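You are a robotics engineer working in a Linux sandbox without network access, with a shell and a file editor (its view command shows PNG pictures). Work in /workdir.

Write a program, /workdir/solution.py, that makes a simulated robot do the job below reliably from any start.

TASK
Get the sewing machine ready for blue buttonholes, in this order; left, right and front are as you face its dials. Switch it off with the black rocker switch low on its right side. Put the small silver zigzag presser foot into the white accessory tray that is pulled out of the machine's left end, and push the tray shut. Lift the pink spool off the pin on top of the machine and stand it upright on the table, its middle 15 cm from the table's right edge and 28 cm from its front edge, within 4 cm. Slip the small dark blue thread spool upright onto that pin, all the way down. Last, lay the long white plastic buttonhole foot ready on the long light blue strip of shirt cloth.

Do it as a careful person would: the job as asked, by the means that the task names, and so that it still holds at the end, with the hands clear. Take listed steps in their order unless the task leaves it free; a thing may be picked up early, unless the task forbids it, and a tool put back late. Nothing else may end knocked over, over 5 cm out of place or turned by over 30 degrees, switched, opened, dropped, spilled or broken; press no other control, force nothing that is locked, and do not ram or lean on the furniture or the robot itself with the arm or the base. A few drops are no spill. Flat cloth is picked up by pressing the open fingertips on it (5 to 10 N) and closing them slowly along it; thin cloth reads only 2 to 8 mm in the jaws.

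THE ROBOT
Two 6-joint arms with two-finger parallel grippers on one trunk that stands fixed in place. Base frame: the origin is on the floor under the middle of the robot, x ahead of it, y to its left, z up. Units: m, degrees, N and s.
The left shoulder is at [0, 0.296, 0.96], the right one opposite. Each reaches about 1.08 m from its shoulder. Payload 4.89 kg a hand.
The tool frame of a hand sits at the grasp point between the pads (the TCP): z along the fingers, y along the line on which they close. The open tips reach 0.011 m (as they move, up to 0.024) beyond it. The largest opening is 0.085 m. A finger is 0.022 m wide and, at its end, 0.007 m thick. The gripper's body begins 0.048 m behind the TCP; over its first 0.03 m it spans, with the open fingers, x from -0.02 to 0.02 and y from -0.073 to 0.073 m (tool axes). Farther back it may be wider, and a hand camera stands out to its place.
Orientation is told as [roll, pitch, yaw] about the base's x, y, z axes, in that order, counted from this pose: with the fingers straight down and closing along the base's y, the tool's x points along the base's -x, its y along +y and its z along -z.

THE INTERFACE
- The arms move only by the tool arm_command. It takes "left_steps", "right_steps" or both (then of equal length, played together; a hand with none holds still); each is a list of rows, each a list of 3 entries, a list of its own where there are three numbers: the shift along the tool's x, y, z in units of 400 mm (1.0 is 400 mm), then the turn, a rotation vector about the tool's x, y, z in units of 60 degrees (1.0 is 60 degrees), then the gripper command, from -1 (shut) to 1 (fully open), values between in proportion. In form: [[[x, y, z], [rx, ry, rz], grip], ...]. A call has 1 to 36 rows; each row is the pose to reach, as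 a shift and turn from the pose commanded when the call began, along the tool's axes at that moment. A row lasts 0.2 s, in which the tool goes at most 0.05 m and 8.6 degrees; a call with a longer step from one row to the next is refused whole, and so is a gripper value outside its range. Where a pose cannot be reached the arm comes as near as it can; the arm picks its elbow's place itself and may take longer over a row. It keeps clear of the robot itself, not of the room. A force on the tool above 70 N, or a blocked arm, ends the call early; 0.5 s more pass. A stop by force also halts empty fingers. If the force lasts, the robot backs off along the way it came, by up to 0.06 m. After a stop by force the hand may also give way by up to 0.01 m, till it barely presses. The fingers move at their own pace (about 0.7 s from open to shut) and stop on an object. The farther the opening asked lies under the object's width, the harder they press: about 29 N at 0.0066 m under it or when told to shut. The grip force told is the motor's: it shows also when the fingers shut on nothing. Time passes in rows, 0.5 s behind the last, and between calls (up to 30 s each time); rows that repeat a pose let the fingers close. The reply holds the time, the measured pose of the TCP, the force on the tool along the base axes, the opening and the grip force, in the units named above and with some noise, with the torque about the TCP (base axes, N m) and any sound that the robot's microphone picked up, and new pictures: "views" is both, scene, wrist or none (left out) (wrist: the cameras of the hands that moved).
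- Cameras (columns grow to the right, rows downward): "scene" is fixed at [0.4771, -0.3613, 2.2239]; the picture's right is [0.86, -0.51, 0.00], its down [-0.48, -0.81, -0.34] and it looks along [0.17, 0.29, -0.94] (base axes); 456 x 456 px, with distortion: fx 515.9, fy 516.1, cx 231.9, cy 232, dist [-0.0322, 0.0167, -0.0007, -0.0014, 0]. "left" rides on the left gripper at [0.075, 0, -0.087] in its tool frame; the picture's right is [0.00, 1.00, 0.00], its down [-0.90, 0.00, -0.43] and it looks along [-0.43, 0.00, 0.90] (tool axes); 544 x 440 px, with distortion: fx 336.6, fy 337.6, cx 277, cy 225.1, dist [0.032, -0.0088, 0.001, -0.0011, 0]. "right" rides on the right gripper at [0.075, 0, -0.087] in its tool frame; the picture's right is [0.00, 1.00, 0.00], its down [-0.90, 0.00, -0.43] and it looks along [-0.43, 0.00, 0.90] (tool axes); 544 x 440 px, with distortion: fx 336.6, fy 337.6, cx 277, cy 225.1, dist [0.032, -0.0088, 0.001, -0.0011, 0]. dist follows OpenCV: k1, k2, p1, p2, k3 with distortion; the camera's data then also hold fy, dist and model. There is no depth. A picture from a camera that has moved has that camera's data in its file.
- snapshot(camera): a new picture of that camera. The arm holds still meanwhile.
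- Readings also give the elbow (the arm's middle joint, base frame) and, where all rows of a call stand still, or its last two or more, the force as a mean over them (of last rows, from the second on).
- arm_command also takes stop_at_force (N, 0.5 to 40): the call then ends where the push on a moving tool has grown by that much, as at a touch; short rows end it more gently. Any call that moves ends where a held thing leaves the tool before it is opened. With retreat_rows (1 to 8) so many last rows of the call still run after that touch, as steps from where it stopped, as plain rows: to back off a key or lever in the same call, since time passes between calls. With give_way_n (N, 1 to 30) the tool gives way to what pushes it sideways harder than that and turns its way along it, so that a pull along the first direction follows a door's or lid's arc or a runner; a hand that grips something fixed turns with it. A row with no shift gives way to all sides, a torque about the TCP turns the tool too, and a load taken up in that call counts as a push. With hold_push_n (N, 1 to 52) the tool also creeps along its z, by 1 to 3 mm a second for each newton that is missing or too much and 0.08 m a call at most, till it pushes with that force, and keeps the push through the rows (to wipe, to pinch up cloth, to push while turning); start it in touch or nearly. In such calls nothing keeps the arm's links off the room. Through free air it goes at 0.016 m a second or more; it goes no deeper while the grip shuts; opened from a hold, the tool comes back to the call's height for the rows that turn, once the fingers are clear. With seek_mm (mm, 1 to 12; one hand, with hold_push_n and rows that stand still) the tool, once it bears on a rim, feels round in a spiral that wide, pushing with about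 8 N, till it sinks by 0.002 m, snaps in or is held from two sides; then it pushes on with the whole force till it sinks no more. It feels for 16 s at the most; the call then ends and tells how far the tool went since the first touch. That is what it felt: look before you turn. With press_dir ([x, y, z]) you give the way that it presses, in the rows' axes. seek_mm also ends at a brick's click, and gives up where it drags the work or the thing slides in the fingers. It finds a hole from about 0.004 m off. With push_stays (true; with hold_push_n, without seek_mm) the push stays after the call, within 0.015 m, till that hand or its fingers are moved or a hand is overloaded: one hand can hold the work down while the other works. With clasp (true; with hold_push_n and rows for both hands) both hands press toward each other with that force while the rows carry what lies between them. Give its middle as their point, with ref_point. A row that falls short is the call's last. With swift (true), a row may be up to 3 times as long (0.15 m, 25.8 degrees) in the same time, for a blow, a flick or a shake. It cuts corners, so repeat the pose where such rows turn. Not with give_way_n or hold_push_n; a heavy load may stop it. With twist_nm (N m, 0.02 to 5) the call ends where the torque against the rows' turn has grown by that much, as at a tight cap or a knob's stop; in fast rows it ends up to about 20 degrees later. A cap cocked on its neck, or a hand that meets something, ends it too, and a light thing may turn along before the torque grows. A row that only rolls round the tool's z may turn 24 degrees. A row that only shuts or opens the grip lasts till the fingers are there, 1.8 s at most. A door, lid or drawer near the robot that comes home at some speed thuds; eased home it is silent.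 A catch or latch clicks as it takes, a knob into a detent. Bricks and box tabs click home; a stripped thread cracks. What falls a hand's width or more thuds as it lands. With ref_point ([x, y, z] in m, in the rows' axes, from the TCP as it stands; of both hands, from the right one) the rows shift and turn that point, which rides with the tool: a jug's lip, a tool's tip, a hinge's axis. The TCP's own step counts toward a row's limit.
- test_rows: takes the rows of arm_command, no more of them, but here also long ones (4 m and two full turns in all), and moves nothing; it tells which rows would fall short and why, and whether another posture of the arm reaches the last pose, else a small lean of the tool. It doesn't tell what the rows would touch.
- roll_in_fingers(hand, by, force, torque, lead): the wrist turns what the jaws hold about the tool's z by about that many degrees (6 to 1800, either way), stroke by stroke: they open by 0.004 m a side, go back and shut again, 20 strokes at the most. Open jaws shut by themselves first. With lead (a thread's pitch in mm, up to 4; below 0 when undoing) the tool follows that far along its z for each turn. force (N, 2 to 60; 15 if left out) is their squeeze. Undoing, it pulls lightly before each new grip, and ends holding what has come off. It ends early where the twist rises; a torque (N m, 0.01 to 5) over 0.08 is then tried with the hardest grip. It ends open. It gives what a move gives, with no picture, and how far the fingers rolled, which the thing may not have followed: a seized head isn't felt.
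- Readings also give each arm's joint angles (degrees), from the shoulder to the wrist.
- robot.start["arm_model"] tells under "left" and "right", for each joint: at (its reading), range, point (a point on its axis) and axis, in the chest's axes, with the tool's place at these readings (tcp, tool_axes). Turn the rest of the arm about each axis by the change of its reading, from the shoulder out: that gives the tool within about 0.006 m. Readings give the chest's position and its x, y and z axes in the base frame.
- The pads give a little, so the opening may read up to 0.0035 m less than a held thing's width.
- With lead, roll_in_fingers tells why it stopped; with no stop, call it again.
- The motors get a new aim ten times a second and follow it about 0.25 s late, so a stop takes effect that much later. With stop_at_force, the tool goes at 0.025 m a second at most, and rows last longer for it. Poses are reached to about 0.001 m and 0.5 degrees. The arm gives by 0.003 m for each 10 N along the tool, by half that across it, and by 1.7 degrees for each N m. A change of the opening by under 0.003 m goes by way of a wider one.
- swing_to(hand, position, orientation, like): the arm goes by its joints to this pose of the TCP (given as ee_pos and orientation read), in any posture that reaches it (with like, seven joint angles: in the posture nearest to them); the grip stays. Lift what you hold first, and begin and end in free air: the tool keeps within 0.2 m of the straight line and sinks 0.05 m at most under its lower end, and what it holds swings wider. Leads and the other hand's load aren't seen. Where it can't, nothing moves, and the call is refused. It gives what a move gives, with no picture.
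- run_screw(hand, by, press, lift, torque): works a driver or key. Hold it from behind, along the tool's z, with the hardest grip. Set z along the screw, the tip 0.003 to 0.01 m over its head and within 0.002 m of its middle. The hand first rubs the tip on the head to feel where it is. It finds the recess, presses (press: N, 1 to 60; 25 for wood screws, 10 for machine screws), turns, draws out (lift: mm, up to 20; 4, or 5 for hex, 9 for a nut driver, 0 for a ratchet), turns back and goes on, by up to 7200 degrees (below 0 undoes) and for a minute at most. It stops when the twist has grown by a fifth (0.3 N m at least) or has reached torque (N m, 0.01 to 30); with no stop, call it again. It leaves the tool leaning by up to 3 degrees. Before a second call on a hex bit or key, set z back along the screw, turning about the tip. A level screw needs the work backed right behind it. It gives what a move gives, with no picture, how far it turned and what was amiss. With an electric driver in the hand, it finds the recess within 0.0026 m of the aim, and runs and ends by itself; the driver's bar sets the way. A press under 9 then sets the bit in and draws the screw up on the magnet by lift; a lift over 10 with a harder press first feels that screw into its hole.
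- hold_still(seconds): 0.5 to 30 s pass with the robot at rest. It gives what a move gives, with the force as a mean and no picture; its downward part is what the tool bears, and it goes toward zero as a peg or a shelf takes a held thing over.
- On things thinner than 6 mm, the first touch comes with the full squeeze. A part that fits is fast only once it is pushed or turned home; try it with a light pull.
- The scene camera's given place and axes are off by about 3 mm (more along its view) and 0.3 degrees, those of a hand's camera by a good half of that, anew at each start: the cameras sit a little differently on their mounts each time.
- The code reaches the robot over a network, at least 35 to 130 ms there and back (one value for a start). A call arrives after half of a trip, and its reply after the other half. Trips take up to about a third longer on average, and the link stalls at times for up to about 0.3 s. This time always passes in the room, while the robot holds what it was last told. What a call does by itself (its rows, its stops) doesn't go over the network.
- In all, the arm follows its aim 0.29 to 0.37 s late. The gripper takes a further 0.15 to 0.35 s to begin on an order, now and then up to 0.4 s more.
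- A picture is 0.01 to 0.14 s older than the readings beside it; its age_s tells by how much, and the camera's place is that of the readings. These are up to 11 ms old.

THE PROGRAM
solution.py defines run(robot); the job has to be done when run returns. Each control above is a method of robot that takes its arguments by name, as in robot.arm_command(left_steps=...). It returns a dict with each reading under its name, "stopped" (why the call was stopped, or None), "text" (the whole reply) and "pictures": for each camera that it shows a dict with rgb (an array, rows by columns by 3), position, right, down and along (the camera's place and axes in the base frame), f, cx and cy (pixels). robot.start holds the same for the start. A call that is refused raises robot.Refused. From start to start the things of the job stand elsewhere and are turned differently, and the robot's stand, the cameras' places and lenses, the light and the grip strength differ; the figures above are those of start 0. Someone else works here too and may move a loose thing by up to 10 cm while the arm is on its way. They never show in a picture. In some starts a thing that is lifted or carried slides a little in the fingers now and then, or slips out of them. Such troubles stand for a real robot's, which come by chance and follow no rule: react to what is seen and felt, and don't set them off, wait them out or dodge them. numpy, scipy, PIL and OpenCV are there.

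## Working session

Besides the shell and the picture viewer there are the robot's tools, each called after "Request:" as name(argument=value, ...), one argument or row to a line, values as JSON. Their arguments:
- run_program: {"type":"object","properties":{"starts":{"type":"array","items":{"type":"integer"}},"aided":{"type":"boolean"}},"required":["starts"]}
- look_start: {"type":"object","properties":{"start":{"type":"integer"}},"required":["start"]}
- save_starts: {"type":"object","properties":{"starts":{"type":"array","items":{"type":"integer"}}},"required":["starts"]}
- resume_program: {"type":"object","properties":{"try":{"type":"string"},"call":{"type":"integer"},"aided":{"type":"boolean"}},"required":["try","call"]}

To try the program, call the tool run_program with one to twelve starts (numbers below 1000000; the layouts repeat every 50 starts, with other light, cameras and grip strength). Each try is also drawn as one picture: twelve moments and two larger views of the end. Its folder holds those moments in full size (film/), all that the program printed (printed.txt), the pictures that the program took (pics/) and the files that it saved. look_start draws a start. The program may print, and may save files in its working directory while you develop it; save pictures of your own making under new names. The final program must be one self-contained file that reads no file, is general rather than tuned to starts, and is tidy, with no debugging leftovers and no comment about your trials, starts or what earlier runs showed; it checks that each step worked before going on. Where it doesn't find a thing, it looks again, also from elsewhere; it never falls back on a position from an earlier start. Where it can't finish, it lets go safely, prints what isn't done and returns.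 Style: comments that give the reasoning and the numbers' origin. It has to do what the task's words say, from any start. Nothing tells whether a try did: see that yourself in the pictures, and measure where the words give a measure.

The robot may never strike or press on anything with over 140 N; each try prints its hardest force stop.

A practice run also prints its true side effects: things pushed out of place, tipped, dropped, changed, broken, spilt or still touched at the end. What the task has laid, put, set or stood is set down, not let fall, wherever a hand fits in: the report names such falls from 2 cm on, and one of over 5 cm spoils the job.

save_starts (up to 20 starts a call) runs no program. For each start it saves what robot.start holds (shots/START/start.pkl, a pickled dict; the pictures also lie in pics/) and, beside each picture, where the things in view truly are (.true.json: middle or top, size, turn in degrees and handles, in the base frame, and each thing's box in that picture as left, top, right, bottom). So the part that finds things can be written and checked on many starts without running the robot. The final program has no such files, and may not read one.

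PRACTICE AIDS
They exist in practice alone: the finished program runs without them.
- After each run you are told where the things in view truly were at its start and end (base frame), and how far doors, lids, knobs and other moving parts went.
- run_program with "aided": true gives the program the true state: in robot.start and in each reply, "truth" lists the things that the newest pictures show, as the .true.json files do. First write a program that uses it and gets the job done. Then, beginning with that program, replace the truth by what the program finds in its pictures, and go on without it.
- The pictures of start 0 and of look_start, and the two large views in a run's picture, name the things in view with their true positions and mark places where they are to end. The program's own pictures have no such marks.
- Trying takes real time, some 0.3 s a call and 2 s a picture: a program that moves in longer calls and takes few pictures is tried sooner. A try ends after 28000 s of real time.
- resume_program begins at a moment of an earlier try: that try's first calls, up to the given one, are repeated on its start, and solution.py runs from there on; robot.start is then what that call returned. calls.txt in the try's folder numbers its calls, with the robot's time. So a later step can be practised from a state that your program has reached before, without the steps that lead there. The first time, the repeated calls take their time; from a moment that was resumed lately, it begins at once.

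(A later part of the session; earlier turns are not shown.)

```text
  47 97.0 l 8 [0.4501, 0.2797, 1.2799] [-0.2, -34.9, 0.3] F [0.7, -0.5, 1.0] w 0.0854  survey
  48 snapshot left survey
   = find_mount_error None 0.4s
  50 102.5 r 16 [0.4517, -0.2405, 1.2804] [-0.2, -35.2, 0.1] F [-0.1, 0.6, 1.3] w 0.0852  survey
  51 snapshot right survey
   = fit_machine P[0.8177, 0.0221, 0.0] yaw -0.4 lean [0.0, 0.0] 0.2s
  53 113.5 l 8 [0.4192, 0.4075, 1.2209] [-0.1, 0.0, 0.2] F [0.5, 0.0, -0.1] w 0.0854  survey
  55 117.5 r 11 [0.5811, 0.0514, 1.2104] [0.0, -30.2, -0.2] F [0.1, -0.7, 0.0] w 0.0852  survey
  56 snapshot right survey
   = fit_machine P[0.8207, 0.0248, 0.0] yaw 0.2 lean [0.0, 0.0] 0.1s
  58 123.8 r 16 [0.4699, 0.0465, 1.1588] [0.1, -0.3, 90.1] F [0.2, 0.8, -1.0] w 0.0852  survey
  59 snapshot right survey
  60 TEST right hand would fall short: row 28, 29, 30 (row 28: joint 6 at its end (1 is at the shoulder); short by 0.001 m and 47.0 degrees; another posture of the arm reaches the last pose)
Trouble: the right arm cannot follow the way.
  62 129.7 l 8 [0.451, 0.2797, 1.2803] [0.2, -34.7, -0.1] F [0.4, 0.5, 0.4] w 0.0854  survey
  63 snapshot left survey
   = find_mount_error None 0.4s
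  65 135.2 r 16 [0.4505, -0.2398, 1.2808] [0.1, -35.1, -0.2] F [0.7, 0.2, 0.3] w 0.0852  survey
  66 snapshot right survey
   = fit_machine P[0.8181, 0.022, 0.0] yaw -0.7 lean [0.0, 0.0] 0.2s
  68 146.3 l 8 [0.4191, 0.4089, 1.2176] [-0.3, -0.1, -0.2] F [-0.5, -0.1, 0.3] w 0.0854  survey
  70 150.4 r 11 [0.5817, 0.0514, 1.2093] [-0.1, -30.0, 0.2] F [0.3, -0.6, -0.3] w 0.0852  survey
  71 snapshot right survey
   = fit_machine P[0.8205, 0.0249, 0.0] yaw 0.3 lean [0.0, 0.0] 0.1s
  73 156.7 r 16 [0.4693, 0.047, 1.1573] [0.0, 0.2, 90.1] F [0.5, 0.6, 0.2] w 0.0852  survey
  74 snapshot right survey
  75 TEST right hand would fall short: row 28, 29, 30 (row 28: joint 6 at its end (1 is at the shoulder); short by 0.001 m and 47.0 degrees; another posture of the arm reaches the last pose)
Trouble: the right arm cannot follow the way.
Stopped: the right arm cannot follow the way. Not done: finding the machine and the table; switching the machine off; putting the zigzag foot into the tray; shutting the tray; standing the pink spool on the table; slipping the blue spool onto the pin; laying the buttonhole foot on the strip.
  77 163.8 r 16 [0.4176, -0.4089, 1.2192] [0.3, 0.1, -0.2] F [-0.5, 0.3, -0.3] w 0.0852

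start 6: the program ran to its end; ended at 163 s after 77 calls; force stops 0; side effects: none; picture: runs/013_start6/film.png
truly, at the start (base frame, m): power switch middle [0.724, -0.099, 0.818], turned to 12.0 degrees (shut -12.0, open 12.0); zigzag presser foot middle [0.48, 0.175, 0.763], turned 61.0 degrees; accessory tray top [0.729, 0.262, 0.782], turned -90.0 degrees; accessory tray middle [0.721, 0.304, 0.812], slid to 0.1 (shut 0.0, open 0.1); thread spool middle [0.77, -0.026, 1.081], turned -59.0 degrees; table right end top [0.585, 0.09, 0.76], turned -90.0 degrees; thread spool middle [0.444, 0.013, 0.787], turned 25.0 degrees; spool pin top [0.77, -0.026, 1.054], turned -90.0 degrees; white buttonhole foot middle [0.51, 0.114, 0.764], turned 106.0 degrees; shirt placket strip middle [0.332, 0.115, 0.761]; thread tension dial middle [0.684, 0.113, 1.008], turned to -0.0 degrees (shut -50.0, open 50.0); winder spindle middle [0.726, -0.056, 1.06], turned to -0.0 degrees (shut 0.0, open 360.0); bobbin winder middle [0.726, -0.049, 1.056], slid to 0.0 (shut 0.0, open 0.01); stitch dial middle [0.681, -0.046, 1.0], turned to -60.0 degrees (shut -100.0, open 100.0); reverse key middle [0.687, 0.175, 0.972], slid to -0.0 (shut 0.0, open 0.003); start and stop key middle [0.687, 0.175, 0.946], slid to -0.0 (shut 0.0, open 0.003)
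truly, at the end (base frame, m): zigzag presser foot middle [0.48, 0.175, 0.763], turned 61.0 degrees; accessory tray top [0.729, 0.262, 0.782], turned -90.0 degrees; accessory tray middle [0.721, 0.304, 0.812], slid to 0.1 (shut 0.0, open 0.1); thread spool middle [0.77, -0.026, 1.081], turned -59.0 degrees; table right end top [0.585, 0.09, 0.76], turned -90.0 degrees; thread spool middle [0.444, 0.013, 0.787], turned 25.0 degrees; spool pin top [0.77, -0.026, 1.054], turned -90.0 degrees; white buttonhole foot middle [0.51, 0.114, 0.764], turned 106.0 degrees; shirt placket strip middle [0.332, 0.115, 0.761]; reverse key middle [0.687, 0.175, 0.972], slid to -0.0 (shut 0.0, open 0.003); start and stop key middle [0.687, 0.175, 0.946], slid to -0.0 (shut 0.0, open 0.003); thread tension dial middle [0.684, 0.113, 1.008], turned to -0.0 degrees (shut -50.0, open 50.0)
truly, parts that move: power switch turns from -12 (shut) to 12 (open) degrees: 12 at the start, 12 to 12 on the way, 12 at the end; accessory tray slides from 0 (shut) to 100 (open) mm: 100 at the start, 100 to 100 on the way, 100 at the end; thread tension dial turns from -50 (shut) to 50 (open) degrees: -0 at the start, -0 to -0 on the way, -0 at the end; winder spindle turns from 0 (shut) to 360 (open) degrees: -0 at the start, -0 to -0 on the way, -0 at the end; bobbin winder slides from 0 (shut) to 10 (open) mm: 0 at the start, 0 to 0 on the way, 0 at the end; stitch dial turns from -100 (shut) to 100 (open) degrees: -60 at the start, -60 to -60 on the way, -60 at the end; reverse key slides from 0 (shut) to 3 (open) mm: -0 at the start, -0 to -0 on the way, -0 at the end; start and stop key slides from 0 (shut) to 3 (open) mm: -0 at the start, -0 to -0 on the way, -0 at the end
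fall short: row 28, 29, 30 (row 28: joint 6 at its end (1 is at the shoulder); short by 0.001 m and 47.0 degrees; another posture of the arm reaches the last pose)
Trouble: the right arm cannot follow the way.
  47 97.3 l 8 [0.4499, 0.2801, 1.2795] [0.1, -35.0, 0.1] F [0.0, -0.1, -0.2] w 0.0853  survey
  48 snapshot left survey
  50 102.6 r 16 [0.451, -0.2391, 1.2797] [0.1, -34.9, 0.1] F [-0.4, 0.9, -0.5] w 0.0853  survey
  51 snapshot right survey
   = fit_machine P[0.77, -0.026, 0.0] yaw -0.0 lean [0.0, 0.0] 0.1s
  53 113.1 l 8 [0.4197, 0.4078, 1.2194] [0.1, 0.1, 0.1] F [0.9, 0.7, 0.2] w 0.0853  survey
  55 116.9 r 9 [0.533, 0.002, 1.209] [-0.3, -29.9, 0.1] F [-0.9, 0.7, -0.1] w 0.0853  survey
  56 snapshot right survey
   = fit_machine P[0.77, -0.0257, 0.0] yaw 0.2 lean [0.0, 0.0] 0.1s
  58 123.2 r 16 [0.4206, -0.0029, 1.1566] [0.2, -0.1, 90.1] F [-0.3, 0.0, 0.2] w 0.0853  survey
  59 snapshot right survey
  60 TEST right hand would fall short: row 28, 29, 30 (row 28: joint 6 at its end (1 is at the shoulder); short by 0.001 m and 47.0 degrees; another posture of the arm reaches the last pose)
Trouble: the right arm cannot follow the way.
  62 128.4 l 8 [0.4504, 0.2805, 1.2809] [0.2, -34.8, 0.0] F [0.0, -0.3, -0.2] w 0.0853  survey
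  63 snapshot left survey
  65 133.6 r 16 [0.4496, -0.2407, 1.2803] [0.1, -34.9, -0.1] F [-0.4, 0.0, -0.2] w 0.0853  survey
  66 snapshot right survey
   = fit_machine P[0.7702, -0.0259, 0.0] yaw -0.0 lean [0.0, 0.0] 0.1s
  68 144.6 l 8 [0.4191, 0.408, 1.2188] [0.0, 0.0, -0.3] F [0.2, 0.5, 0.2] w 0.0853  survey
  70 148.4 r 9 [0.5342, 0.0023, 1.2093] [-0.3, -30.2, 0.2] F [0.4, 0.1, -0.2] w 0.0853  survey
  71 snapshot right survey
   = fit_machine P[0.77, -0.0257, 0.0] yaw -0.0 lean [0.0, 0.0] 0.1s
  73 154.8 r 16 [0.4197, -0.0015, 1.1578] [0.1, -0.3, 90.0] F [0.4, 0.2, -0.2] w 0.0853  survey
  74 snapshot right survey
  75 TEST right hand would fall short: row 28, 29, 30 (row 28: joint 6 at its end (1 is at the shoulder); short by 0.001 m and 47.0 degrees; another posture of the arm reaches the last pose)
Trouble: the right arm cannot follow the way.
Stopped: the right arm cannot follow the way. Not done: finding the machine and the table; switching the machine off; putting the zigzag foot into the tray; shutting the tray; standing the pink spool on the table; slipping the blue spool onto the pin; laying the buttonhole foot on the strip.
  77 162.6 r 15 [0.4193, -0.4086, 1.22] [0.3, -0.2, -0.1] F [0.9, 0.5, -0.3] w 0.0853

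start 7: the program ran to its end; ended at 162 s after 77 calls; force stops 0; side effects: none; picture: runs/013_start7/film.png
truly, at the start (base frame, m): power switch middle [0.824, -0.099, 0.818], turned to 12.0 degrees (shut -12.0, open 12.0); zigzag presser foot middle [0.656, 0.227, 0.763], turned 4.0 degrees; accessory tray top [0.829, 0.262, 0.782], turned -90.0 degrees; accessory tray middle [0.821, 0.304, 0.812], slid to 0.1 (shut 0.0, open 0.1); thread spool middle [0.87, -0.026, 1.081], turned -59.0 degrees; table right end top [0.685, 0.09, 0.76], turned -90.0 degrees; thread spool middle [0.663, -0.01, 0.787], turned -163.0 degrees; white buttonhole foot middle [0.634, 0.146, 0.764], turned -139.0 degrees; shirt placket strip middle [0.432, 0.115, 0.761]
truly, at the end (base frame, m): zigzag presser foot middle [0.656, 0.227, 0.763], turned 4.0 degrees; accessory tray top [0.829, 0.262, 0.782], turned -90.0 degrees; accessory tray middle [0.821, 0.304, 0.812], slid to 0.1 (shut 0.0, open 0.1); thread spool middle [0.87, -0.026, 1.081], turned -59.0 degrees; table right end top [0.685, 0.09, 0.76], turned -90.0 degrees; thread spool middle [0.663, -0.01, 0.787], turned -163.0 degrees; spool pin top [0.87, -0.026, 1.054], turned -90.0 degrees; white buttonhole foot middle [0.634, 0.146, 0.764], turned -139.0 degrees; shirt placket strip middle [0.432, 0.115, 0.761]
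truly, parts that move: power switch turns from -12 (shut) to 12 (open) degrees: 12 at the start, 12 to 12 on the way, 12 at the end; accessory tray slides from 0 (shut) to 100 (open) mm: 100 at the start, 100 to 100 on the way, 100 at the end; winder spindle turns from 0 (shut) to 360 (open) degrees: -0 at the start, -0 to -0 on the way, -0 at the end; bobbin winder slides from 0 (shut) to 10 (open) mm: 0 at the start, 0 to 0 on the way, 0 at the end; stitch dial turns from -100 (shut) to 100 (open) degrees: -60 at the start, -60 to -60 on the way, -60 at the end; thread tension dial turns from -50 (shut) to 50 (open) degrees: -0 at the start, -0 to -0 on the way, -0 at the end; hand wheel turns from 0 (shut) to 360 (open) degrees: 0 at the start, 0 to 0 on the way, 0 at the end; stitch length dial turns from -90 (shut) to 90 (open) degrees: 45 at the start, 45 to 45 on the way, 45 at the end
row 28, 29, 30 (row 28: joint 6 at its end (1 is at the shoulder); short by 0.002 m and 53.0 degrees; another posture of the arm reaches the last pose)
Trouble: the right arm cannot follow the way.
  47 96.6 l 8 [0.4504, 0.2792, 1.2807] [0.3, -34.7, -0.2] F [-0.1, 0.1, -0.3] w 0.0853  survey
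  48 snapshot left survey
  50 101.9 r 16 [0.4508, -0.2405, 1.2804] [0.1, -35.1, 0.2] F [0.0, 0.9, -0.8] w 0.0853  survey
  51 snapshot right survey
   = fit_machine P[0.8693, -0.0233, 0.0] yaw 1.0 lean [0.0, 0.0] 0.2s
  53 112.7 l 8 [0.4182, 0.4085, 1.218] [0.1, -0.2, -0.1] F [0.3, 0.4, -1.1] w 0.0853  survey
  55 116.9 r 11 [0.6325, 0.0033, 1.2083] [-0.2, -30.0, 0.1] F [0.5, -0.1, 0.2] w 0.0853  survey
  56 snapshot right survey
   = fit_machine P[0.8694, -0.0254, 0.0] yaw 0.2 lean [0.0, 0.0] 0.1s
  58 122.9 r 16 [0.5191, -0.0022, 1.157] [0.0, -0.1, 90.0] F [0.4, 0.1, 1.0] w 0.0853  survey
  59 snapshot right survey
  60 TEST right hand would fall short: row 28, 29, 30 (row 28: joint 6 at its end (1 is at the shoulder); short by 0.001 m and 53.0 degrees; another posture of the arm reaches the last pose)
Trouble: the right arm cannot follow the way.
  62 128.6 l 8 [0.4503, 0.2792, 1.2808] [0.1, -34.6, 0.0] F [-0.3, -0.7, -1.0] w 0.0853  survey
  63 snapshot left survey
  65 133.9 r 16 [0.4507, -0.2411, 1.2807] [-0.1, -35.1, 0.0] F [0.1, -0.2, -0.4] w 0.0853  survey
  66 snapshot right survey
   = fit_machine P[0.8695, -0.0235, 0.0] yaw 0.9 lean [0.0, 0.0] 0.2s
  68 145.6 l 8 [0.4194, 0.4093, 1.219] [-0.1, -0.2, -0.2] F [0.8, 0.6, -0.6] w 0.0853  survey
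  70 149.7 r 11 [0.6317, 0.0035, 1.21] [0.1, -29.9, -0.2] F [-0.1, 0.8, -0.1] w 0.0853  survey
  71 snapshot right survey
   = fit_machine P[0.8697, -0.0253, 0.0] yaw 0.1 lean [0.0, 0.0] 0.1s
  73 155.4 r 16 [0.5197, -0.0015, 1.1583] [0.2, 0.1, 89.9] F [-0.2, 0.1, -0.3] w 0.0853  survey
  74 snapshot right survey
  75 TEST right hand would fall short: row 28, 29, 30 (row 28: joint 6 at its end (1 is at the shoulder); short by 0.001 m and 53.0 degrees; another posture of the arm reaches the last pose)
Trouble: the right arm cannot follow the way.
Stopped: the right arm cannot follow the way. Not done: finding the machine and the table; switching the machine off; putting the zigzag foot into the tray; shutting the tray; standing the pink spool on the table; slipping the blue spool onto the pin; laying the buttonhole foot on the strip.
  77 162.3 r 15 [0.4207, -0.4084, 1.2171] [0.0, 0.0, 0.2] F [-0.6, 0.6, 0.0] w 0.0853

start 9: the program ran to its end; ended at 161 s after 77 calls; force stops 0; side effects: none; picture: runs/013_start9/film.png
truly, at the start (base frame, m): power switch middle [0.974, -0.249, 0.818], turned to 12.0 degrees (shut -12.0, open 12.0); zigzag presser foot middle [0.772, 0.036, 0.763], turned 87.0 degrees; accessory tray top [0.979, 0.112, 0.782], turned -90.0 degrees; accessory tray middle [0.971, 0.153, 0.812], slid to 0.1 (shut 0.0, open 0.1); thread spool middle [1.02, -0.176, 1.081], turned -59.0 degrees; table right end top [0.835, -0.06, 0.76], turned -90.0 degrees; thread spool middle [0.799, -0.159, 0.787], turned -40.0 degrees; white buttonhole foot middle [0.772, 0.001, 0.764], turned 90.0 degrees; shirt placket strip middle [0.582, -0.035, 0.761]
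truly, at the end (base frame, m): power switch middle [0.974, -0.249, 0.818], turned to 12.0 degrees (shut -12.0, open 12.0); zigzag presser foot middle [0.772, 0.036, 0.763], turned 87.0 degrees; accessory tray top [0.979, 0.112, 0.782], turned -90.0 degrees; accessory tray middle [0.971, 0.153, 0.812], slid to 0.1 (shut 0.0, open 0.1); thread spool middle [1.02, -0.176, 1.081], turned -59.0 degrees; table right end top [0.835, -0.06, 0.76], turned -90.0 degrees; thread spool middle [0.799, -0.159, 0.787], turned -40.0 degrees; spool pin top [1.02, -0.176, 1.054], turned -90.0 degrees; white buttonhole foot middle [0.772, 0.001, 0.764], turned 90.0 degrees; shirt placket strip middle [0.582, -0.035, 0.761]
truly, parts that move: power switch turns from -12 (shut) to 12 (open) degrees: 12 at the start, 12 to 12 on the way, 12 at the end; accessory tray slides from 0 (shut) to 100 (open) mm: 100 at the start, 100 to 100 on the way, 100 at the end; winder spindle turns from 0 (shut) to 360 (open) degrees: -0 at the start, -0 to -0 on the way, -0 at the end; bobbin winder slides from 0 (shut) to 10 (open) mm: 0 at the start, 0 to 0 on the way, 0 at the end; stitch dial turns from -100 (shut) to 100 (open) degrees: -60 at the start, -60 to -60 on the way, -60 at the end; thread tension dial turns from -50 (shut) to 50 (open) degrees: -0 at the start, -0 to -0 on the way, -0 at the end; hand wheel turns from 0 (shut) to 360 (open) degrees: 0 at the start, 0 to 0 on the way, 0 at the end; stitch length dial turns from -90 (shut) to 90 (open) degrees: 45 at the start, 45 to 45 on the way, 45 at the end
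rt: row 28, 29, 30 (row 28: joint 6 at its end (1 is at the shoulder); short by 0.001 m and 70.0 degrees; another posture of the arm reaches the last pose)
Trouble: the right arm cannot follow the way.
  47 95.7 l 8 [0.4505, 0.2809, 1.2789] [-0.2, -35.0, 0.2] F [-0.2, 0.8, 0.1] w 0.0851  survey
  48 snapshot left survey
  50 100.8 r 16 [0.4507, -0.2407, 1.2795] [0.0, -34.9, 0.1] F [-0.1, -0.3, 0.0] w 0.0851  survey
  51 snapshot right survey
   = fit_machine P[1.0183, -0.1747, 0.0] yaw 0.7 lean [0.0, 0.0] 0.2s
  53 111.7 l 8 [0.4187, 0.41, 1.2192] [0.0, 0.0, -0.2] F [0.4, 0.5, 0.3] w 0.0851  survey
  55 116.2 r 12 [0.78, -0.1502, 1.2101] [-0.1, -29.8, 0.1] F [-1.2, 0.3, -1.0] w 0.0851  survey
  56 snapshot right survey
   = fit_machine P[1.0191, -0.1758, 0.0] yaw 0.1 lean [0.0, 0.0] 0.1s
  58 122.2 r 16 [0.6683, -0.1524, 1.1577] [0.1, -0.1, 89.8] F [0.5, -0.4, -0.2] w 0.0851  survey
  59 snapshot right survey
  60 TEST right hand would fall short: row 28, 29, 30 (row 28: joint 6 at its end (1 is at the shoulder); short by 0.001 m and 70.0 degrees; another posture of the arm reaches the last pose)
Trouble: the right arm cannot follow the way.
  62 127.4 l 8 [0.4486, 0.2775, 1.2803] [-0.1, -35.2, 0.1] F [0.6, 0.4, -0.4] w 0.0851  survey
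  63 snapshot left survey
  65 132.5 r 16 [0.4517, -0.2395, 1.2798] [0.1, -35.0, 0.0] F [0.0, 0.4, 0.7] w 0.0851  survey
  66 snapshot right survey
   = fit_machine P[1.0184, -0.1751, 0.0] yaw 0.4 lean [0.0, 0.0] 0.2s
  68 143.3 l 8 [0.4184, 0.4095, 1.2192] [0.1, -0.2, -0.2] F [0.7, 0.7, -0.5] w 0.0851  survey
  70 147.8 r 12 [0.7825, -0.1483, 1.2108] [0.0, -30.0, 0.2] F [0.5, 0.2, 1.6] w 0.0851  survey
  71 snapshot right survey
   = fit_machine P[1.0189, -0.1757, 0.0] yaw 0.2 lean [0.0, 0.0] 0.1s
  73 153.7 r 16 [0.6694, -0.1528, 1.1578] [-0.3, 0.0, 89.9] F [0.0, 0.0, -0.3] w 0.0851  survey
  74 snapshot right survey
  75 TEST right hand would fall short: row 28, 29, 30 (row 28: joint 6 at its end (1 is at the shoulder); short by 0.001 m and 70.0 degrees; another posture of the arm reaches the last pose)
Trouble: the right arm cannot follow the way.
Stopped: the right arm cannot follow the way. Not done: finding the machine and the table; switching the machine off; putting the zigzag foot into the tray; shutting the tray; standing the pink spool on the table; slipping the blue spool onto the pin; laying the buttonhole foot on the strip.
  77 160.7 r 15 [0.4193, -0.4087, 1.2176] [0.1, 0.0, -0.2] F [0.0, 0.0, 0.8] w 0.0851

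start 13: the program ran to its end; ended at 168 s after 77 calls; force stops 0; side effects: none; picture: runs/013_start13/film.png
truly, at the start (base frame, m): power switch middle [0.874, -0.049, 0.818], turned to 12.0 degrees (shut -12.0, open 12.0); zigzag presser foot middle [0.791, 0.327, 0.763], turned 93.0 degrees; accessory tray top [0.879, 0.312, 0.782], turned -90.0 degrees; accessory tray middle [0.871, 0.354, 0.812], slid to 0.1 (shut 0.0, open 0.1); thread spool middle [0.92, 0.024, 1.081], turned -59.0 degrees; table right end top [0.735, 0.14, 0.76], turned -90.0 degrees; thread spool middle [0.674, 0.049, 0.787], turned -1.0 degrees; spool pin top [0.92, 0.024, 1.054], turned -90.0 degrees; white buttonhole foot middle [0.667, 0.197, 0.764], turned 141.0 degrees; shirt placket strip middle [0.482, 0.165, 0.761]
truly, at the end (base frame, m): zigzag presser foot middle [0.791, 0.327, 0.763], turned 93.0 degrees; accessory tray top [0.879, 0.312, 0.782], turned -90.0 degrees; accessory tray middle [0.871, 0.354, 0.812], slid to 0.1 (shut 0.0, open 0.1); thread spool middle [0.92, 0.024, 1.081], turned -59.0 degrees; table right end top [0.735, 0.14, 0.76], turned -90.0 degrees; thread spool middle [0.674, 0.049, 0.787], turned -1.0 degrees; spool pin top [0.92, 0.024, 1.054], turned -90.0 degrees; white buttonhole foot middle [0.667, 0.197, 0.764], turned 141.0 degrees; shirt placket strip middle [0.482, 0.165, 0.761]
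truly, parts that move: power switch turns from -12 (shut) to 12 (open) degrees: 12 at the start, 12 to 12 on the way, 12 at the end; accessory tray slides from 0 (shut) to 100 (open) mm: 100 at the start, 100 to 100 on the way, 100 at the end; winder spindle turns from 0 (shut) to 360 (open) degrees: -0 at the start, -0 to -0 on the way, -0 at the end; bobbin winder slides from 0 (shut) to 10 (open) mm: 0 at the start, 0 to 0 on the way, 0 at the end; stitch dial turns from -100 (shut) to 100 (open) degrees: -60 at the start, -60 to -60 on the way, -60 at the end; thread tension dial turns from -50 (shut) to 50 (open) degrees: -0 at the start, -0 to -0 on the way, -0 at the end; hand wheel turns from 0 (shut) to 360 (open) degrees: 0 at the start, 0 to 0 on the way, 0 at the end; stitch length dial turns from -90 (shut) to 90 (open) degrees: 45 at the start, 45 to 45 on the way, 45 at the end
t: row 28, 29, 30 (row 28: joint 6 at its end (1 is at the shoulder); short by 0.001 m and 52.0 degrees; another posture of the arm reaches the last pose)
Trouble: the right arm cannot follow the way.
  47 100.6 l 8 [0.4502, 0.2787, 1.2802] [0.1, -34.9, 0.0] F [0.7, 0.2, 0.8] w 0.0853  survey
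  48 snapshot left survey
  50 105.9 r 16 [0.4497, -0.2402, 1.2814] [-0.2, -35.1, 0.2] F [0.3, 0.2, -0.1] w 0.0851  survey
  51 snapshot right survey
   = fit_machine P[0.9198, 0.027, 0.0] yaw 0.7 lean [0.0, 0.0] 0.2s
  53 117.3 l 8 [0.4195, 0.4076, 1.2195] [-0.1, -0.3, 0.0] F [0.1, -0.3, 0.0] w 0.0853  survey
  55 122.1 r 13 [0.682, 0.0536, 1.2115] [0.0, -29.9, -0.4] F [0.6, -0.2, 0.0] w 0.0851  survey
  56 snapshot right survey
   = fit_machine P[0.9195, 0.0252, 0.0] yaw 0.1 lean [0.0, 0.0] 0.1s
  58 128.3 r 16 [0.5699, 0.048, 1.1571] [0.2, 0.0, 90.1] F [0.1, -0.4, -0.3] w 0.0851  survey
  59 snapshot right survey
  60 TEST right hand would fall short: row 28, 29, 30 (row 28: joint 6 at its end (1 is at the shoulder); short by 0.001 m and 52.0 degrees; another posture of the arm reaches the last pose)
Trouble: the right arm cannot follow the way.
  62 134.2 l 8 [0.4512, 0.281, 1.2802] [0.3, -34.8, -0.2] F [-0.7, -0.5, -0.7] w 0.0853  survey
  63 snapshot left survey
  65 139.3 r 16 [0.4497, -0.2406, 1.2799] [0.1, -35.2, -0.1] F [-0.2, 0.2, -0.7] w 0.0851  survey
  66 snapshot right survey
   = fit_machine P[0.9196, 0.0268, 0.0] yaw 0.8 lean [0.0, 0.0] 0.2s
  68 150.7 l 8 [0.4181, 0.408, 1.2194] [-0.1, -0.2, -0.1] F [-1.0, 0.2, -0.3] w 0.0853  survey
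  70 155.3 r 13 [0.6851, 0.0535, 1.2092] [0.0, -30.2, -0.1] F [-0.4, -0.4, -0.1] w 0.0851  survey
  71 snapshot right survey
   = fit_machine P[0.9197, 0.0253, 0.0] yaw 0.2 lean [0.0, 0.0] 0.1s
  73 160.9 r 16 [0.5685, 0.0474, 1.1581] [0.0, 0.1, 90.1] F [0.2, 0.0, 0.2] w 0.0851  survey
  74 snapshot right survey
  75 TEST right hand would fall short: row 28, 29, 30 (row 28: joint 6 at its end (1 is at the shoulder); short by 0.001 m and 52.0 degrees; another posture of the arm reaches the last pose)
Trouble: the right arm cannot follow the way.
Stopped: the right arm cannot follow the way. Not done: finding the machine and the table; switching the machine off; putting the zigzag foot into the tray; shutting the tray; standing the pink spool on the table; slipping the blue spool onto the pin; laying the buttonhole foot on the strip.
  77 168.4 r 16 [0.4192, -0.4081, 1.2185] [0.0, -0.2, -0.1] F [-0.1, 0.2, 0.1] w 0.0851

start 20: the program ran to its end; ended at 151 s after 77 calls; force stops 0; side effects: none; picture: runs/013_start20/film.png
truly, at the start (base frame, m): zigzag presser foot middle [0.447, 0.061, 0.763], turned -154.0 degrees; accessory tray top [0.729, 0.062, 0.782], turned -90.0 degrees; accessory tray middle [0.721, 0.104, 0.812], slid to 0.1 (shut 0.0, open 0.1); thread spool middle [0.77, -0.226, 1.081], turned -59.0 degrees; table right end top [0.585, -0.11, 0.76], turned -90.0 degrees; thread spool middle [0.471, -0.209, 0.787], turned 111.0 degrees; spool pin top [0.77, -0.226, 1.054], turned -90.0 degrees; white buttonhole foot middle [0.552, -0.028, 0.764], turned -18.0 degrees; shirt placket strip middle [0.332, -0.085, 0.761]; winder spindle middle [0.726, -0.256, 1.06], turned to -0.0 degrees (shut 0.0, open 360.0); stitch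 dial middle [0.681, -0.246, 1.0], turned to -60.0 degrees (shut -100.0, open 100.0); bobbin winder middle [0.726, -0.249, 1.056], slid to 0.0 (shut 0.0, open 0.01); thread tension dial middle [0.684, -0.087, 1.008], turned to -0.0 degrees (shut -50.0, open 50.0); stitch length dial middle [0.681, -0.246, 0.928], turned to 45.0 degrees (shut -90.0, open 90.0); hand wheel middle [0.747, -0.309, 0.998], turned to 0.0 degrees (shut 0.0, open 360.0)
truly, at the end (base frame, m): power switch middle [0.724, -0.299, 0.818], turned to 12.0 degrees (shut -12.0, open 12.0); zigzag presser foot middle [0.447, 0.061, 0.763], turned -154.0 degrees; accessory tray top [0.729, 0.062, 0.782], turned -90.0 degrees; accessory tray middle [0.721, 0.104, 0.812], slid to 0.1 (shut 0.0, open 0.1); thread spool middle [0.77, -0.226, 1.081], turned -59.0 degrees; table right end top [0.585, -0.11, 0.76], turned -90.0 degrees; thread spool middle [0.471, -0.209, 0.787], turned 111.0 degrees; spool pin top [0.77, -0.226, 1.054], turned -90.0 degrees; white buttonhole foot middle [0.552, -0.028, 0.764], turned -18.0 degrees; shirt placket strip middle [0.332, -0.085, 0.761]; winder spindle middle [0.726, -0.256, 1.06], turned to -0.0 degrees (shut 0.0, open 360.0); stitch dial middle [0.681, -0.246, 1.0], turned to -60.0 degrees (shut -100.0, open 100.0); bobbin winder middle [0.726, -0.249, 1.056], slid to 0.0 (shut 0.0, open 0.01); hand wheel middle [0.747, -0.309, 0.998], turned to 0.0 degrees (shut 0.0, open 360.0); stitch length dial middle [0.681, -0.246, 0.928], turned to 45.0 degrees (shut -90.0, open 90.0)
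truly, parts that move: accessory tray slides from 0 (shut) to 100 (open) mm: 100 at the start, 100 to 100 on the way, 100 at the end; winder spindle turns from 0 (shut) to 360 (open) degrees: -0 at the start, -0 to -0 on the way, -0 at the end; stitch dial turns from -100 (shut) to 100 (open) degrees: -60 at the start, -60 to -60 on the way, -60 at the end; bobbin winder slides from 0 (shut) to 10 (open) mm: 0 at the start, 0 to 0 on the way, 0 at the end; thread tension dial turns from -50 (shut) to 50 (open) degrees: -0 at the start, -0 to -0 on the way, -0 at the end; stitch length dial turns from -90 (shut) to 90 (open) degrees: 45 at the start, 45 to 45 on the way, 45 at the end; hand wheel turns from 0 (shut) to 360 (open) degrees: 0 at the start, 0 to 0 on the way, 0 at the end; thread take-up lever turns from 0 (shut) to 48 (open) degrees: 0 at the start, 0 to 0 on the way, 0 at the end
w 28, 29, 30 (row 28: joint 6 at its end (1 is at the shoulder); short by 0.001 m and 67.0 degrees; another posture of the arm reaches the last pose)
Trouble: the right arm cannot follow the way.
  47 90.6 l 8 [0.4493, 0.2806, 1.2817] [0.2, -34.8, 0.1] F [-1.2, -0.2, -0.4] w 0.0853  survey
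  48 snapshot left survey
  50 95.5 r 16 [0.4499, -0.2406, 1.2808] [-0.1, -35.0, -0.1] F [0.0, 0.2, -0.2] w 0.0852  survey
  51 snapshot right survey
   = fit_machine P[0.7707, -0.2257, 0.0] yaw 0.4 lean [0.0, 0.0] 0.1s
  53 106.2 l 8 [0.4194, 0.4082, 1.2181] [-0.3, -0.3, -0.2] F [0.5, 0.3, 0.0] w 0.0853  survey
  55 109.0 r 5 [0.5342, -0.1961, 1.2086] [0.0, -29.9, 0.1] F [0.4, 0.2, -0.8] w 0.0852  survey
  56 snapshot right survey
   = fit_machine P[0.7701, -0.2256, 0.0] yaw 0.1 lean [0.0, 0.0] 0.1s
  58 114.8 r 16 [0.4204, -0.2035, 1.158] [0.0, -0.1, 90.1] F [0.4, 0.3, -0.2] w 0.0852  survey
  59 snapshot right survey
  60 TEST right hand would fall short: row 28, 29, 30 (row 28: joint 6 at its end (1 is at the shoulder); short by 0.0 m and 67.0 degrees; another posture of the arm reaches the last pose)
Trouble: the right arm cannot follow the way.
  62 120.5 l 8 [0.4505, 0.2802, 1.2795] [0.1, -34.9, 0.1] F [-0.6, -0.6, -0.7] w 0.0853  survey
  63 snapshot left survey
  65 125.0 r 16 [0.4497, -0.2397, 1.2796] [-0.1, -35.0, 0.1] F [-0.4, -0.4, 0.1] w 0.0852  survey
  66 snapshot right survey
   = fit_machine P[0.7706, -0.2256, 0.0] yaw 0.4 lean [0.0, 0.0] 0.0s
  68 135.6 l 8 [0.4189, 0.408, 1.2187] [0.1, 0.0, -0.2] F [-0.3, -0.2, 0.4] w 0.0853  survey
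  70 138.0 r 5 [0.5354, -0.1991, 1.2089] [0.0, -30.2, -0.1] F [0.2, -0.2, -0.6] w 0.0852  survey
  71 snapshot right survey
   = fit_machine P[0.7704, -0.2257, 0.0] yaw 0.2 lean [0.0, 0.0] 0.0s
  73 143.2 r 16 [0.4203, -0.2031, 1.1571] [0.0, 0.2, 90.1] F [-0.3, -0.2, 0.0] w 0.0852  survey
  74 snapshot right survey
  75 TEST right hand would fall short: row 28, 29, 30 (row 28: joint 6 at its end (1 is at the shoulder); short by 0.001 m and 67.0 degrees; another posture of the arm reaches the last pose)
Trouble: the right arm cannot follow the way.
Stopped: the right arm cannot follow the way. Not done: finding the machine and the table; switching the machine off; putting the zigzag foot into the tray; shutting the tray; standing the pink spool on the table; slipping the blue spool onto the pin; laying the buttonhole foot on the strip.
  77 150.6 r 15 [0.4196, -0.4085, 1.2188] [0.2, 0.1, -0.1] F [0.9, 0.0, -0.3] w 0.0852

start 21: the program ran to its end; ended at 166 s after 77 calls; force stops 0; side effects: none; picture: runs/013_start21/film.png
truly, at the start (base frame, m): power switch middle [0.974, -0.049, 0.818], turned to 12.0 degrees (shut -12.0, open 12.0); zigzag presser foot middle [0.687, 0.298, 0.763], turned -144.0 degrees; accessory tray middle [0.971, 0.353, 0.812], slid to 0.1 (shut 0.0, open 0.1); thread spool middle [1.02, 0.024, 1.081], turned -59.0 degrees; table right end top [0.835, 0.14, 0.76], turned -90.0 degrees; thread spool middle [0.678, 0.04, 0.787], turned 4.0 degrees; white buttonhole foot middle [0.793, 0.204, 0.764], turned 118.0 degrees; shirt placket strip middle [0.582, 0.165, 0.761]
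truly, at the end (base frame, m): power switch middle [0.974, -0.049, 0.818], turned to 12.0 degrees (shut -12.0, open 12.0); zigzag presser foot middle [0.687, 0.298, 0.763], turned -144.0 degrees; accessory tray middle [0.971, 0.353, 0.812], slid to 0.1 (shut 0.0, open 0.1); thread spool middle [1.02, 0.024, 1.081], turned -59.0 degrees; table right end top [0.835, 0.14, 0.76], turned -90.0 degrees; thread spool middle [0.678, 0.04, 0.787], turned 4.0 degrees; spool pin top [1.02, 0.024, 1.054], turned -90.0 degrees; white buttonhole foot middle [0.793, 0.204, 0.764], turned 118.0 degrees; shirt placket strip middle [0.582, 0.165, 0.761]
truly, parts that move: power switch turns from -12 (shut) to 12 (open) degrees: 12 at the start, 12 to 12 on the way, 12 at the end; accessory tray slides from 0 (shut) to 100 (open) mm: 100 at the start, 100 to 100 on the way, 100 at the end; winder spindle turns from 0 (shut) to 360 (open) degrees: -0 at the start, -0 to -0 on the way, -0 at the end; bobbin winder slides from 0 (shut) to 10 (open) mm: 0 at the start, 0 to 0 on the way, 0 at the end; stitch dial turns from -100 (shut) to 100 (open) degrees: -60 at the start, -60 to -60 on the way, -60 at the end; thread tension dial turns from -50 (shut) to 50 (open) degrees: -0 at the start, -0 to -0 on the way, -0 at the end; hand wheel turns from 0 (shut) to 360 (open) degrees: 0 at the start, 0 to 0 on the way, 0 at the end; stitch length dial turns from -90 (shut) to 90 (open) degrees: 45 at the start, 45 to 45 on the way, 45 at the end
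short: row 28, 29, 30 (row 28: joint 6 at its end (1 is at the shoulder); short by 0.001 m and 56.0 degrees; another posture of the arm reaches the last pose)
Trouble: the right arm cannot follow the way.
  47 98.2 l 8 [0.4506, 0.2797, 1.2796] [0.0, -34.8, -0.1] F [0.1, -0.2, 0.0] w 0.0851  survey
  48 snapshot left survey
  50 103.2 r 16 [0.4495, -0.2421, 1.2797] [0.0, -35.1, 0.1] F [0.1, -0.2, -0.2] w 0.0855  survey
  51 snapshot right survey
   = fit_machine P[1.0197, 0.0258, 0.0] yaw 0.7 lean [0.0, 0.0] 0.2s
  53 114.2 l 8 [0.42, 0.4074, 1.2193] [-0.3, 0.0, 0.3] F [1.0, -0.1, 0.5] w 0.0851  survey
  55 119.0 r 15 [0.7833, 0.0525, 1.209] [0.1, -30.0, 0.2] F [0.2, 0.2, 0.3] w 0.0855  survey
  56 snapshot right survey
   = fit_machine P[1.02, 0.0246, 0.0] yaw 0.2 lean [0.0, 0.0] 0.1s
  58 124.9 r 16 [0.6691, 0.0481, 1.1577] [-0.2, -0.1, 90.1] F [-0.9, -0.4, -0.2] w 0.0855  survey
  59 snapshot right survey
  60 TEST right hand would fall short: row 28, 29, 30 (row 28: joint 6 at its end (1 is at the shoulder); short by 0.001 m and 56.0 degrees; another posture of the arm reaches the last pose)
Trouble: the right arm cannot follow the way.
  62 130.1 l 8 [0.4494, 0.2807, 1.2803] [-0.1, -35.0, 0.1] F [-0.3, -0.2, -0.3] w 0.0851  survey
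  63 snapshot left survey
  65 135.2 r 16 [0.4504, -0.2398, 1.2802] [0.0, -34.8, 0.1] F [0.6, 0.5, -0.3] w 0.0855  survey
  66 snapshot right survey
   = fit_machine P[1.0196, 0.0259, 0.0] yaw 0.8 lean [0.0, 0.0] 0.2s
  68 146.8 l 8 [0.4188, 0.4068, 1.2196] [-0.2, -0.2, -0.2] F [-0.2, -0.3, 0.1] w 0.0851  survey
  70 151.7 r 15 [0.7838, 0.0514, 1.2103] [0.1, -30.1, -0.2] F [0.1, 0.1, 0.3] w 0.0855  survey
  71 snapshot right survey
   = fit_machine P[1.0197, 0.0249, 0.0] yaw 0.2 lean [0.0, 0.0] 0.1s
  73 157.7 r 16 [0.6694, 0.0481, 1.1583] [0.0, 0.0, 89.9] F [-0.5, 0.1, -0.6] w 0.0855  survey
  74 snapshot right survey
  75 TEST right hand would fall short: row 28, 29, 30 (row 28: joint 6 at its end (1 is at the shoulder); short by 0.001 m and 56.0 degrees; another posture of the arm reaches the last pose)
Trouble: the right arm cannot follow the way.
Stopped: the right arm cannot follow the way. Not done: finding the machine and the table; switching the machine off; putting the zigzag foot into the tray; shutting the tray; standing the pink spool on the table; slipping the blue spool onto the pin; laying the buttonhole foot on the strip.
  77 165.5 r 17 [0.4173, -0.4081, 1.219] [0.2, 0.0, 0.3] F [-0.7, 0.5, -0.2] w 0.0855

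start 38: the program ran to its end; ended at 128 s after 51 calls; force stops 0; side effects: none; picture: runs/013_start38/film.png
truly, at the start (base frame, m): power switch middle [0.724, 0.101, 0.818], turned to 12.0 degrees (shut -12.0, open 12.0); zigzag presser foot middle [0.521, 0.4, 0.763], turned 67.0 degrees; accessory tray middle [0.721, 0.504, 0.812], slid to 0.1 (shut 0.0, open 0.1); thread spool middle [0.77, 0.174, 1.081], turned -59.0 degrees; table right end top [0.585, 0.29, 0.76], turned -90.0 degrees; thread spool middle [0.553, 0.197, 0.787], turned 178.0 degrees; spool pin top [0.77, 0.174, 1.054], turned -90.0 degrees; white buttonhole foot middle [0.543, 0.332, 0.764], turned -59.0 degrees; shirt placket strip middle [0.332, 0.315, 0.761]; thread take-up lever middle [0.702, 0.348, 1.025], turned to 0.0 degrees (shut 0.0, open 48.0); thread tension dial middle [0.684, 0.313, 1.008], turned to -0.0 degrees (shut -50.0, open 50.0); reverse key middle [0.687, 0.375, 0.972], slid to -0.0 (shut 0.0, open 0.003); start and stop key middle [0.687, 0.375, 0.946], slid to -0.0 (shut 0.0, open 0.003); winder spindle middle [0.726, 0.144, 1.06], turned to -0.0 degrees (shut 0.0, open 360.0); stitch dial middle [0.681, 0.154, 1.0], turned to -60.0 degrees (shut -100.0, open 100.0); bobbin winder middle [0.726, 0.151, 1.056], slid to 0.0 (shut 0.0, open 0.01)
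truly, at the end (base frame, m): power switch middle [0.724, 0.101, 0.818], turned to -12.0 degrees (shut -12.0, open 12.0); zigzag presser foot middle [0.452, 0.328, 0.763], turned 62.0 degrees; accessory tray middle [0.721, 0.504, 0.812], slid to 0.1 (shut 0.0, open 0.1); thread spool middle [0.77, 0.174, 1.081], turned -59.0 degrees; table right end top [0.585, 0.29, 0.76], turned -90.0 degrees; thread spool middle [0.553, 0.197, 0.787], turned 178.0 degrees; spool pin top [0.77, 0.174, 1.054], turned -90.0 degrees; white buttonhole foot middle [0.543, 0.332, 0.764], turned -59.0 degrees; shirt placket strip middle [0.332, 0.315, 0.761]; thread tension dial middle [0.684, 0.313, 1.008], turned to 0.0 degrees (shut -50.0, open 50.0); reverse key middle [0.687, 0.375, 0.972], slid to -0.0 (shut 0.0, open 0.003); start and stop key middle [0.687, 0.375, 0.946], slid to -0.0 (shut 0.0, open 0.003); stitch dial middle [0.681, 0.154, 1.0], turned to -60.0 degrees (shut -100.0, open 100.0); bobbin winder middle [0.726, 0.151, 1.056], slid to 0.0 (shut 0.0, open 0.01); winder spindle middle [0.726, 0.144, 1.06], turned to 0.0 degrees (shut 0.0, open 360.0)
truly, parts that move: power switch turns from -12 (shut) to 12 (open) degrees: 12 at the start, -12 to 12 on the way, -12 at the end; accessory tray slides from 0 (shut) to 100 (open) mm: 100 at the start, 100 to 100 on the way, 100 at the end; thread take-up lever turns from 0 (shut) to 48 (open) degrees: 0 at the start, 0 to 0 on the way, 0 at the end; thread tension dial turns from -50 (shut) to 50 (open) degrees: -0 at the start, -0 to -0 on the way, 0 at the end; reverse key slides from 0 (shut) to 3 (open) mm: -0 at the start, -0 to -0 on the way, -0 at the end; start and stop key slides from 0 (shut) to 3 (open)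 mm: -0 at the start, -0 to -0 on the way, -0 at the end; winder spindle turns from 0 (shut) to 360 (open) degrees: -0 at the start, -0 to -0 on the way, 0 at the end; stitch dial turns from -100 (shut) to 100 (open) degrees: -60 at the start, -60 to -60 on the way, -60 at the end
blue -? | butt [0.543 0.331] err [ 0.2 -1.3] -1 | clot -? | zigz -? 4.5s
  37 91.5 l 9 [0.5257, 0.3987, 0.8545] [-0.2, -0.2, -22.9] F [0.8, -0.1, -0.1] w 0.0853  take_foot
  38 snapshot left stow_zigzag_foot/take_foot
   = note blue -? | butt [0.543 0.332] err [ 0.2 -0.3] -1 | clot -? | zigz -? 4.5s
  39 97.8 l 1 [0.5256, 0.3987, 0.8544] [-0.2, -0.2, -22.9] F [0.2, -1.1, 0.6] w 0.0304  take_foot
  40 99.0 l 3 [0.5246, 0.3984, 0.7988] [-0.2, -0.2, -22.9] F [-1.3, -0.5, 0.7] w 0.0304  take_foot
   ! MOVED zigzag presser foot [([0.521, 0.4, 0.763], 0)] -> [0.472, 0.349, 0.763] 0
  41 102.2 l 16 stop=2.5 [0.5257, 0.3976, 0.7834] [0.4, 0.2, -22.9] F [-1.1, -0.6, 0.8] w 0.0304 TOUCH take_foot
   ! MOVED zigzag presser foot [([0.472, 0.349, 0.763], 0)] -> [0.452, 0.328, 0.763] 0
  42 103.6 l 1 [0.5264, 0.3973, 0.7841] [0.3, 0.2, -22.9] F [0.1, -0.3, 1.4] w 0.0124  take_foot
  43 104.8 l 1 [0.5264, 0.3973, 0.7837] [0.3, 0.1, -22.9] F [-0.3, 1.0, 1.8] w 0.0002  take_foot
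Trouble: the fingers missed the zigzag foot.
  44 106.5 l 5 [0.5283, 0.398, 0.8732] [0.3, 0.1, -22.9] F [0.1, 0.4, 0.3] w 0.0002  rise
  45 108.4 l 1 [0.5283, 0.3979, 0.8732] [0.3, 0.1, -22.9] F [-1.0, 0.4, 0.2] w 0.085  look_at_tray
  46 TEST left hand would fall short: row 28, 29, 30, 31, 32 (row 28: joint 6 at its end (1 is at the shoulder); short by 0.001 m and 47.0 degrees; another posture of the arm reaches the last pose)
Trouble: the left arm cannot follow the way.
  47 TEST left hand would fall short: row 28, 29, 30, 31, 32 (row 28: joint 6 at its end (1 is at the shoulder); short by 0.001 m and 47.0 degrees; another posture of the arm reaches the last pose)
Trouble: the left arm cannot follow the way.
  48 TEST left hand would fall short: row 28, 29, 30, 31, 32 (row 28: joint 6 at its end (1 is at the shoulder); short by 0.001 m and 47.0 degrees; another posture of the arm reaches the last pose)
Trouble: the left arm cannot follow the way.
  49 TEST left hand would fall short: row 28, 29, 30, 31, 32 (row 28: joint 6 at its end (1 is at the shoulder); short by 0.001 m and 47.0 degrees; another posture of the arm reaches the last pose)
Trouble: the left arm cannot follow the way.
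Stopped: the left arm cannot follow the way. Not done: putting the zigzag foot into the tray; shutting the tray; standing the pink spool on the table; slipping the blue spool onto the pin; laying the buttonhole foot on the strip.
  51 128.3 l 12 [0.4207, 0.4099, 1.2176] [-0.2, 0.0, -0.3] F [0.6, 0.0, 0.4] w 0.085
```

```bash
cd /workdir && grep -n "Trouble\|met some\|short" runs/010_start0/printed.txt | head; n=$(grep -n "met some" runs/010_start0/printed.txt | head -1 | cut -d: -f1); sed -n "$((n-7)),$((n+1))p" runs/010_start0/printed.txt | cut -c1-260; grep -h "find_table\|find_rocker\|find_tray\|Trouble" runs/013_start38/printed.txt | head; head -c 600 runs/010_start0/calls.txt
```

```text
30:Trouble: the switch has not rocked over.
101:  82 258.5 r 36 [0.8584, -0.0819, 0.8032] [-75.5, 57.8, 42.1] F [8.2, -13.6, 1.3] w 0.0811  right hand out of reach, approached as far as the arm can: row 1 (row 1: joint 5 at its end (1 is at the shoulder); short by 0.014 m and 0.0 degrees) spool_on_pin
122:    raise Trouble(f"the {self.side} arm fell short")
123:<run_path>.Trouble: the right arm fell short
   = find_table P[0.2544, 0.0992, 0.0] yaw 0.3 lean [0.0, 0.0] 0.5s
   = find_rocker ([0.7258, 0.0992, 0.813], True) 0.0s
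   = find_rocker ([0.7236, 0.0991, 0.8119], False) 0.0s
   = find_tray [0.0017, 0.0973] 0.3s
Trouble: the fingers missed the zigzag foot.
Trouble: the left arm cannot follow the way.
Trouble: the left arm cannot follow the way.
Trouble: the left arm cannot follow the way.
Trouble: the left arm cannot follow the way.
1 2.9 s arm_command
2 2.9 s snapshot
3 6.0 s arm_command
4 6.0 s snapshot
5 15.9 s arm_command
6 20.2 s arm_command
7 20.2 s snapshot
8 25.9 s arm_command
9 26.0 s snapshot
10 34.6 s arm_command
11 34.7 s snapshot
12 53.2 s arm_command
13 53.2 s snapshot
14 55.2 s arm_command
15 56.8 s arm_command
16 61.6 s arm_command
17 62.8 s arm_command
18 64.3 s arm_command
19 66.0 s arm_command
20 66.1 s snapshot
21 68.5 s arm_command
22 68.5 s snapshot
23 70.5 s arm_command
24 72.0 s arm_command
25 77.0 s arm_command
26 78.2 s arm_command
27 79.7 s arm_command
28 81.4 s arm_command
29 81.5 s snapshot
30sed: invalid option -- '7'
Usage: sed [OPTION]... {script-only-if-no-other-script} [input-file]...

  -n, --quiet, --silent
                 suppress automatic printing of pattern space
      --debug
                 annotate program execution
  -e script, --expression=script
                 add the script to the commands to be executed
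  -f script-file, --file=script-file
                 add the contents of script-file to the commands to be executed
  --follow-symlinks
                 follow symlinks when processing in place
  -i[SUFFIX], --in-place[=SUFFIX]
                 edit files in place (makes backup if SUFFIX supplied)
  -l N, --line-length=N
                 specify the desired line-wrap length for the 'l' command
  --posix
                 disable all GNU extensions.
  -E, -r, --regexp-extended
                 use extended regular expressions in the script
                 (for portability use POSIX -E).
  -s, --separate
                 consider files as separate rather than as a single,
                 continuous long stream.
      --sandbox
                 operate in sandbox mode (disable e/r/w commands).
  -u, --unbuffered
                 load minimal amounts of data from the input files and flush
                 the output buffers more often
  -z, --null-data
                 separate lines by NUL characters
      --help     display this help and exit
      --version  output version information and exit

If no -e, --expression, -f, or --file option is given, then the first
non-option argument is taken as the sed script to interpret.  All
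remaining arguments are names of input files; if no input files are
specified, then the standard input is read.

GNU sed home page: <https://www.gnu.org/software/sed/>.
General help using GNU software: <https://www.gnu.org/gethelp/>.
```

```bash
cd /workdir && sed -n "92,103p" runs/010_start0/printed.txt | cut -c1-240; grep -h "heard" runs/010_start*/printed.txt | cut -c1-200 | head -20
```

```text
  75 snapshot right stand_pink_spool/stand_spool/measure_held
   = fit_held_spool P[0.7835, -0.0853, 0.8332] yaw -85.1 lean [0.2, 0.2] 0.7s
  76 236.6 r 4 [0.7776, -0.0788, 0.8052] [-0.5, 59.6, 129.8] F [0.2, 1.2, -0.5] w 0.0287  stand_spool
  77 239.2 r 16 stop=2.5 [0.7773, -0.0773, 0.7946] [-0.9, 60.1, 129.0] F [0.3, -0.2, 0.6] w 0.0287 TOUCH stand_spool
  78 240.5 r 1 [0.778, -0.0778, 0.7947] [-0.9, 60.1, 129.0] F [0.5, -0.6, 0.1] w 0.0558  stand_spool
  79 242.0 r 4 [0.7616, -0.0569, 0.8692] [-0.9, 60.1, 129.0] F [0.6, 0.6, -0.2] w 0.0558  stand_spool
  80 243.6 r 1 [0.7643, -0.0571, 0.8617] [-3.5, 62.2, 125.8] F [16.0, 8.8, -37.3] w 0.0829  stand_spool
  81 snapshot right stand_pink_spool/stand_spool
   = note blue [ 0.812 -0.161] err [ 0.5 -2.4] | butt -? | clot -? | pink [ 0.784 -0.085] err [ 1.2 -1.1] 4.9s
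  82 258.5 r 36 [0.8584, -0.0819, 0.8032] [-75.5, 57.8, 42.1] F [8.2, -13.6, 1.3] w 0.0811  right hand out of reach, approached as far as the arm can: row 1 (row 1: joint 5 at its end (1 is at the shoulder); short by 0.014 m and 0.0 degrees
Stopped: row 1 steps farther than a row can; nothing moved. Not done: slipping the blue spool onto the pin; laying the buttonhole foot on the strip.
  83 264.5 r 23 [0.4264, -0.4005, 1.2291] [-0.9, 1.3, 0.6] F [0.9, 0.3, -0.3] w 0.0851  heard: click, click, click 
  25 77.0 r 22 stop=8 [0.9644, -0.273, 0.8206] [0.0, -44.9, 50.0] F [0.4, -3.1, 0.4] w 0.0001 TOUCH heard: click switch_off
  58 177.1 l 34 stop=15 [0.9887, 0.131, 0.8186] [-0.1, -44.7, -79.5] F [0.7, 14.8, 0.0] w 0.0  heard: click shut_tray
  83 264.5 r 23 [0.4264, -0.4005, 1.2291] [-0.9, 1.3, 0.6] F [0.9, 0.3, -0.3] w 0.0851  heard: click, click, click 
  16 62.2 r 21 stop=8 [0.8145, -0.1218, 0.8204] [0.0, -44.7, 49.8] F [-1.9, -6.8, -0.5] w 0.0  heard: click switch_off
  51 160.9 l 34 stop=15 [0.8379, 0.2809, 0.8188] [0.1, -44.5, -79.7] F [-1.4, 13.4, -1.2] w 0.0  heard: click shut_tray
  16 61.1 r 19 stop=8 [0.8129, -0.1728, 0.8207] [0.0, -44.9, 50.5] F [0.3, -2.8, -0.5] w 0.0 TOUCH heard: click switch_off
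  72 234.9 l 33 stop=15 [0.8356, 0.2309, 0.8186] [0.1, -44.3, -79.8] F [-2.6, 10.7, 2.8] w 0.0  heard: click shut_tray
```

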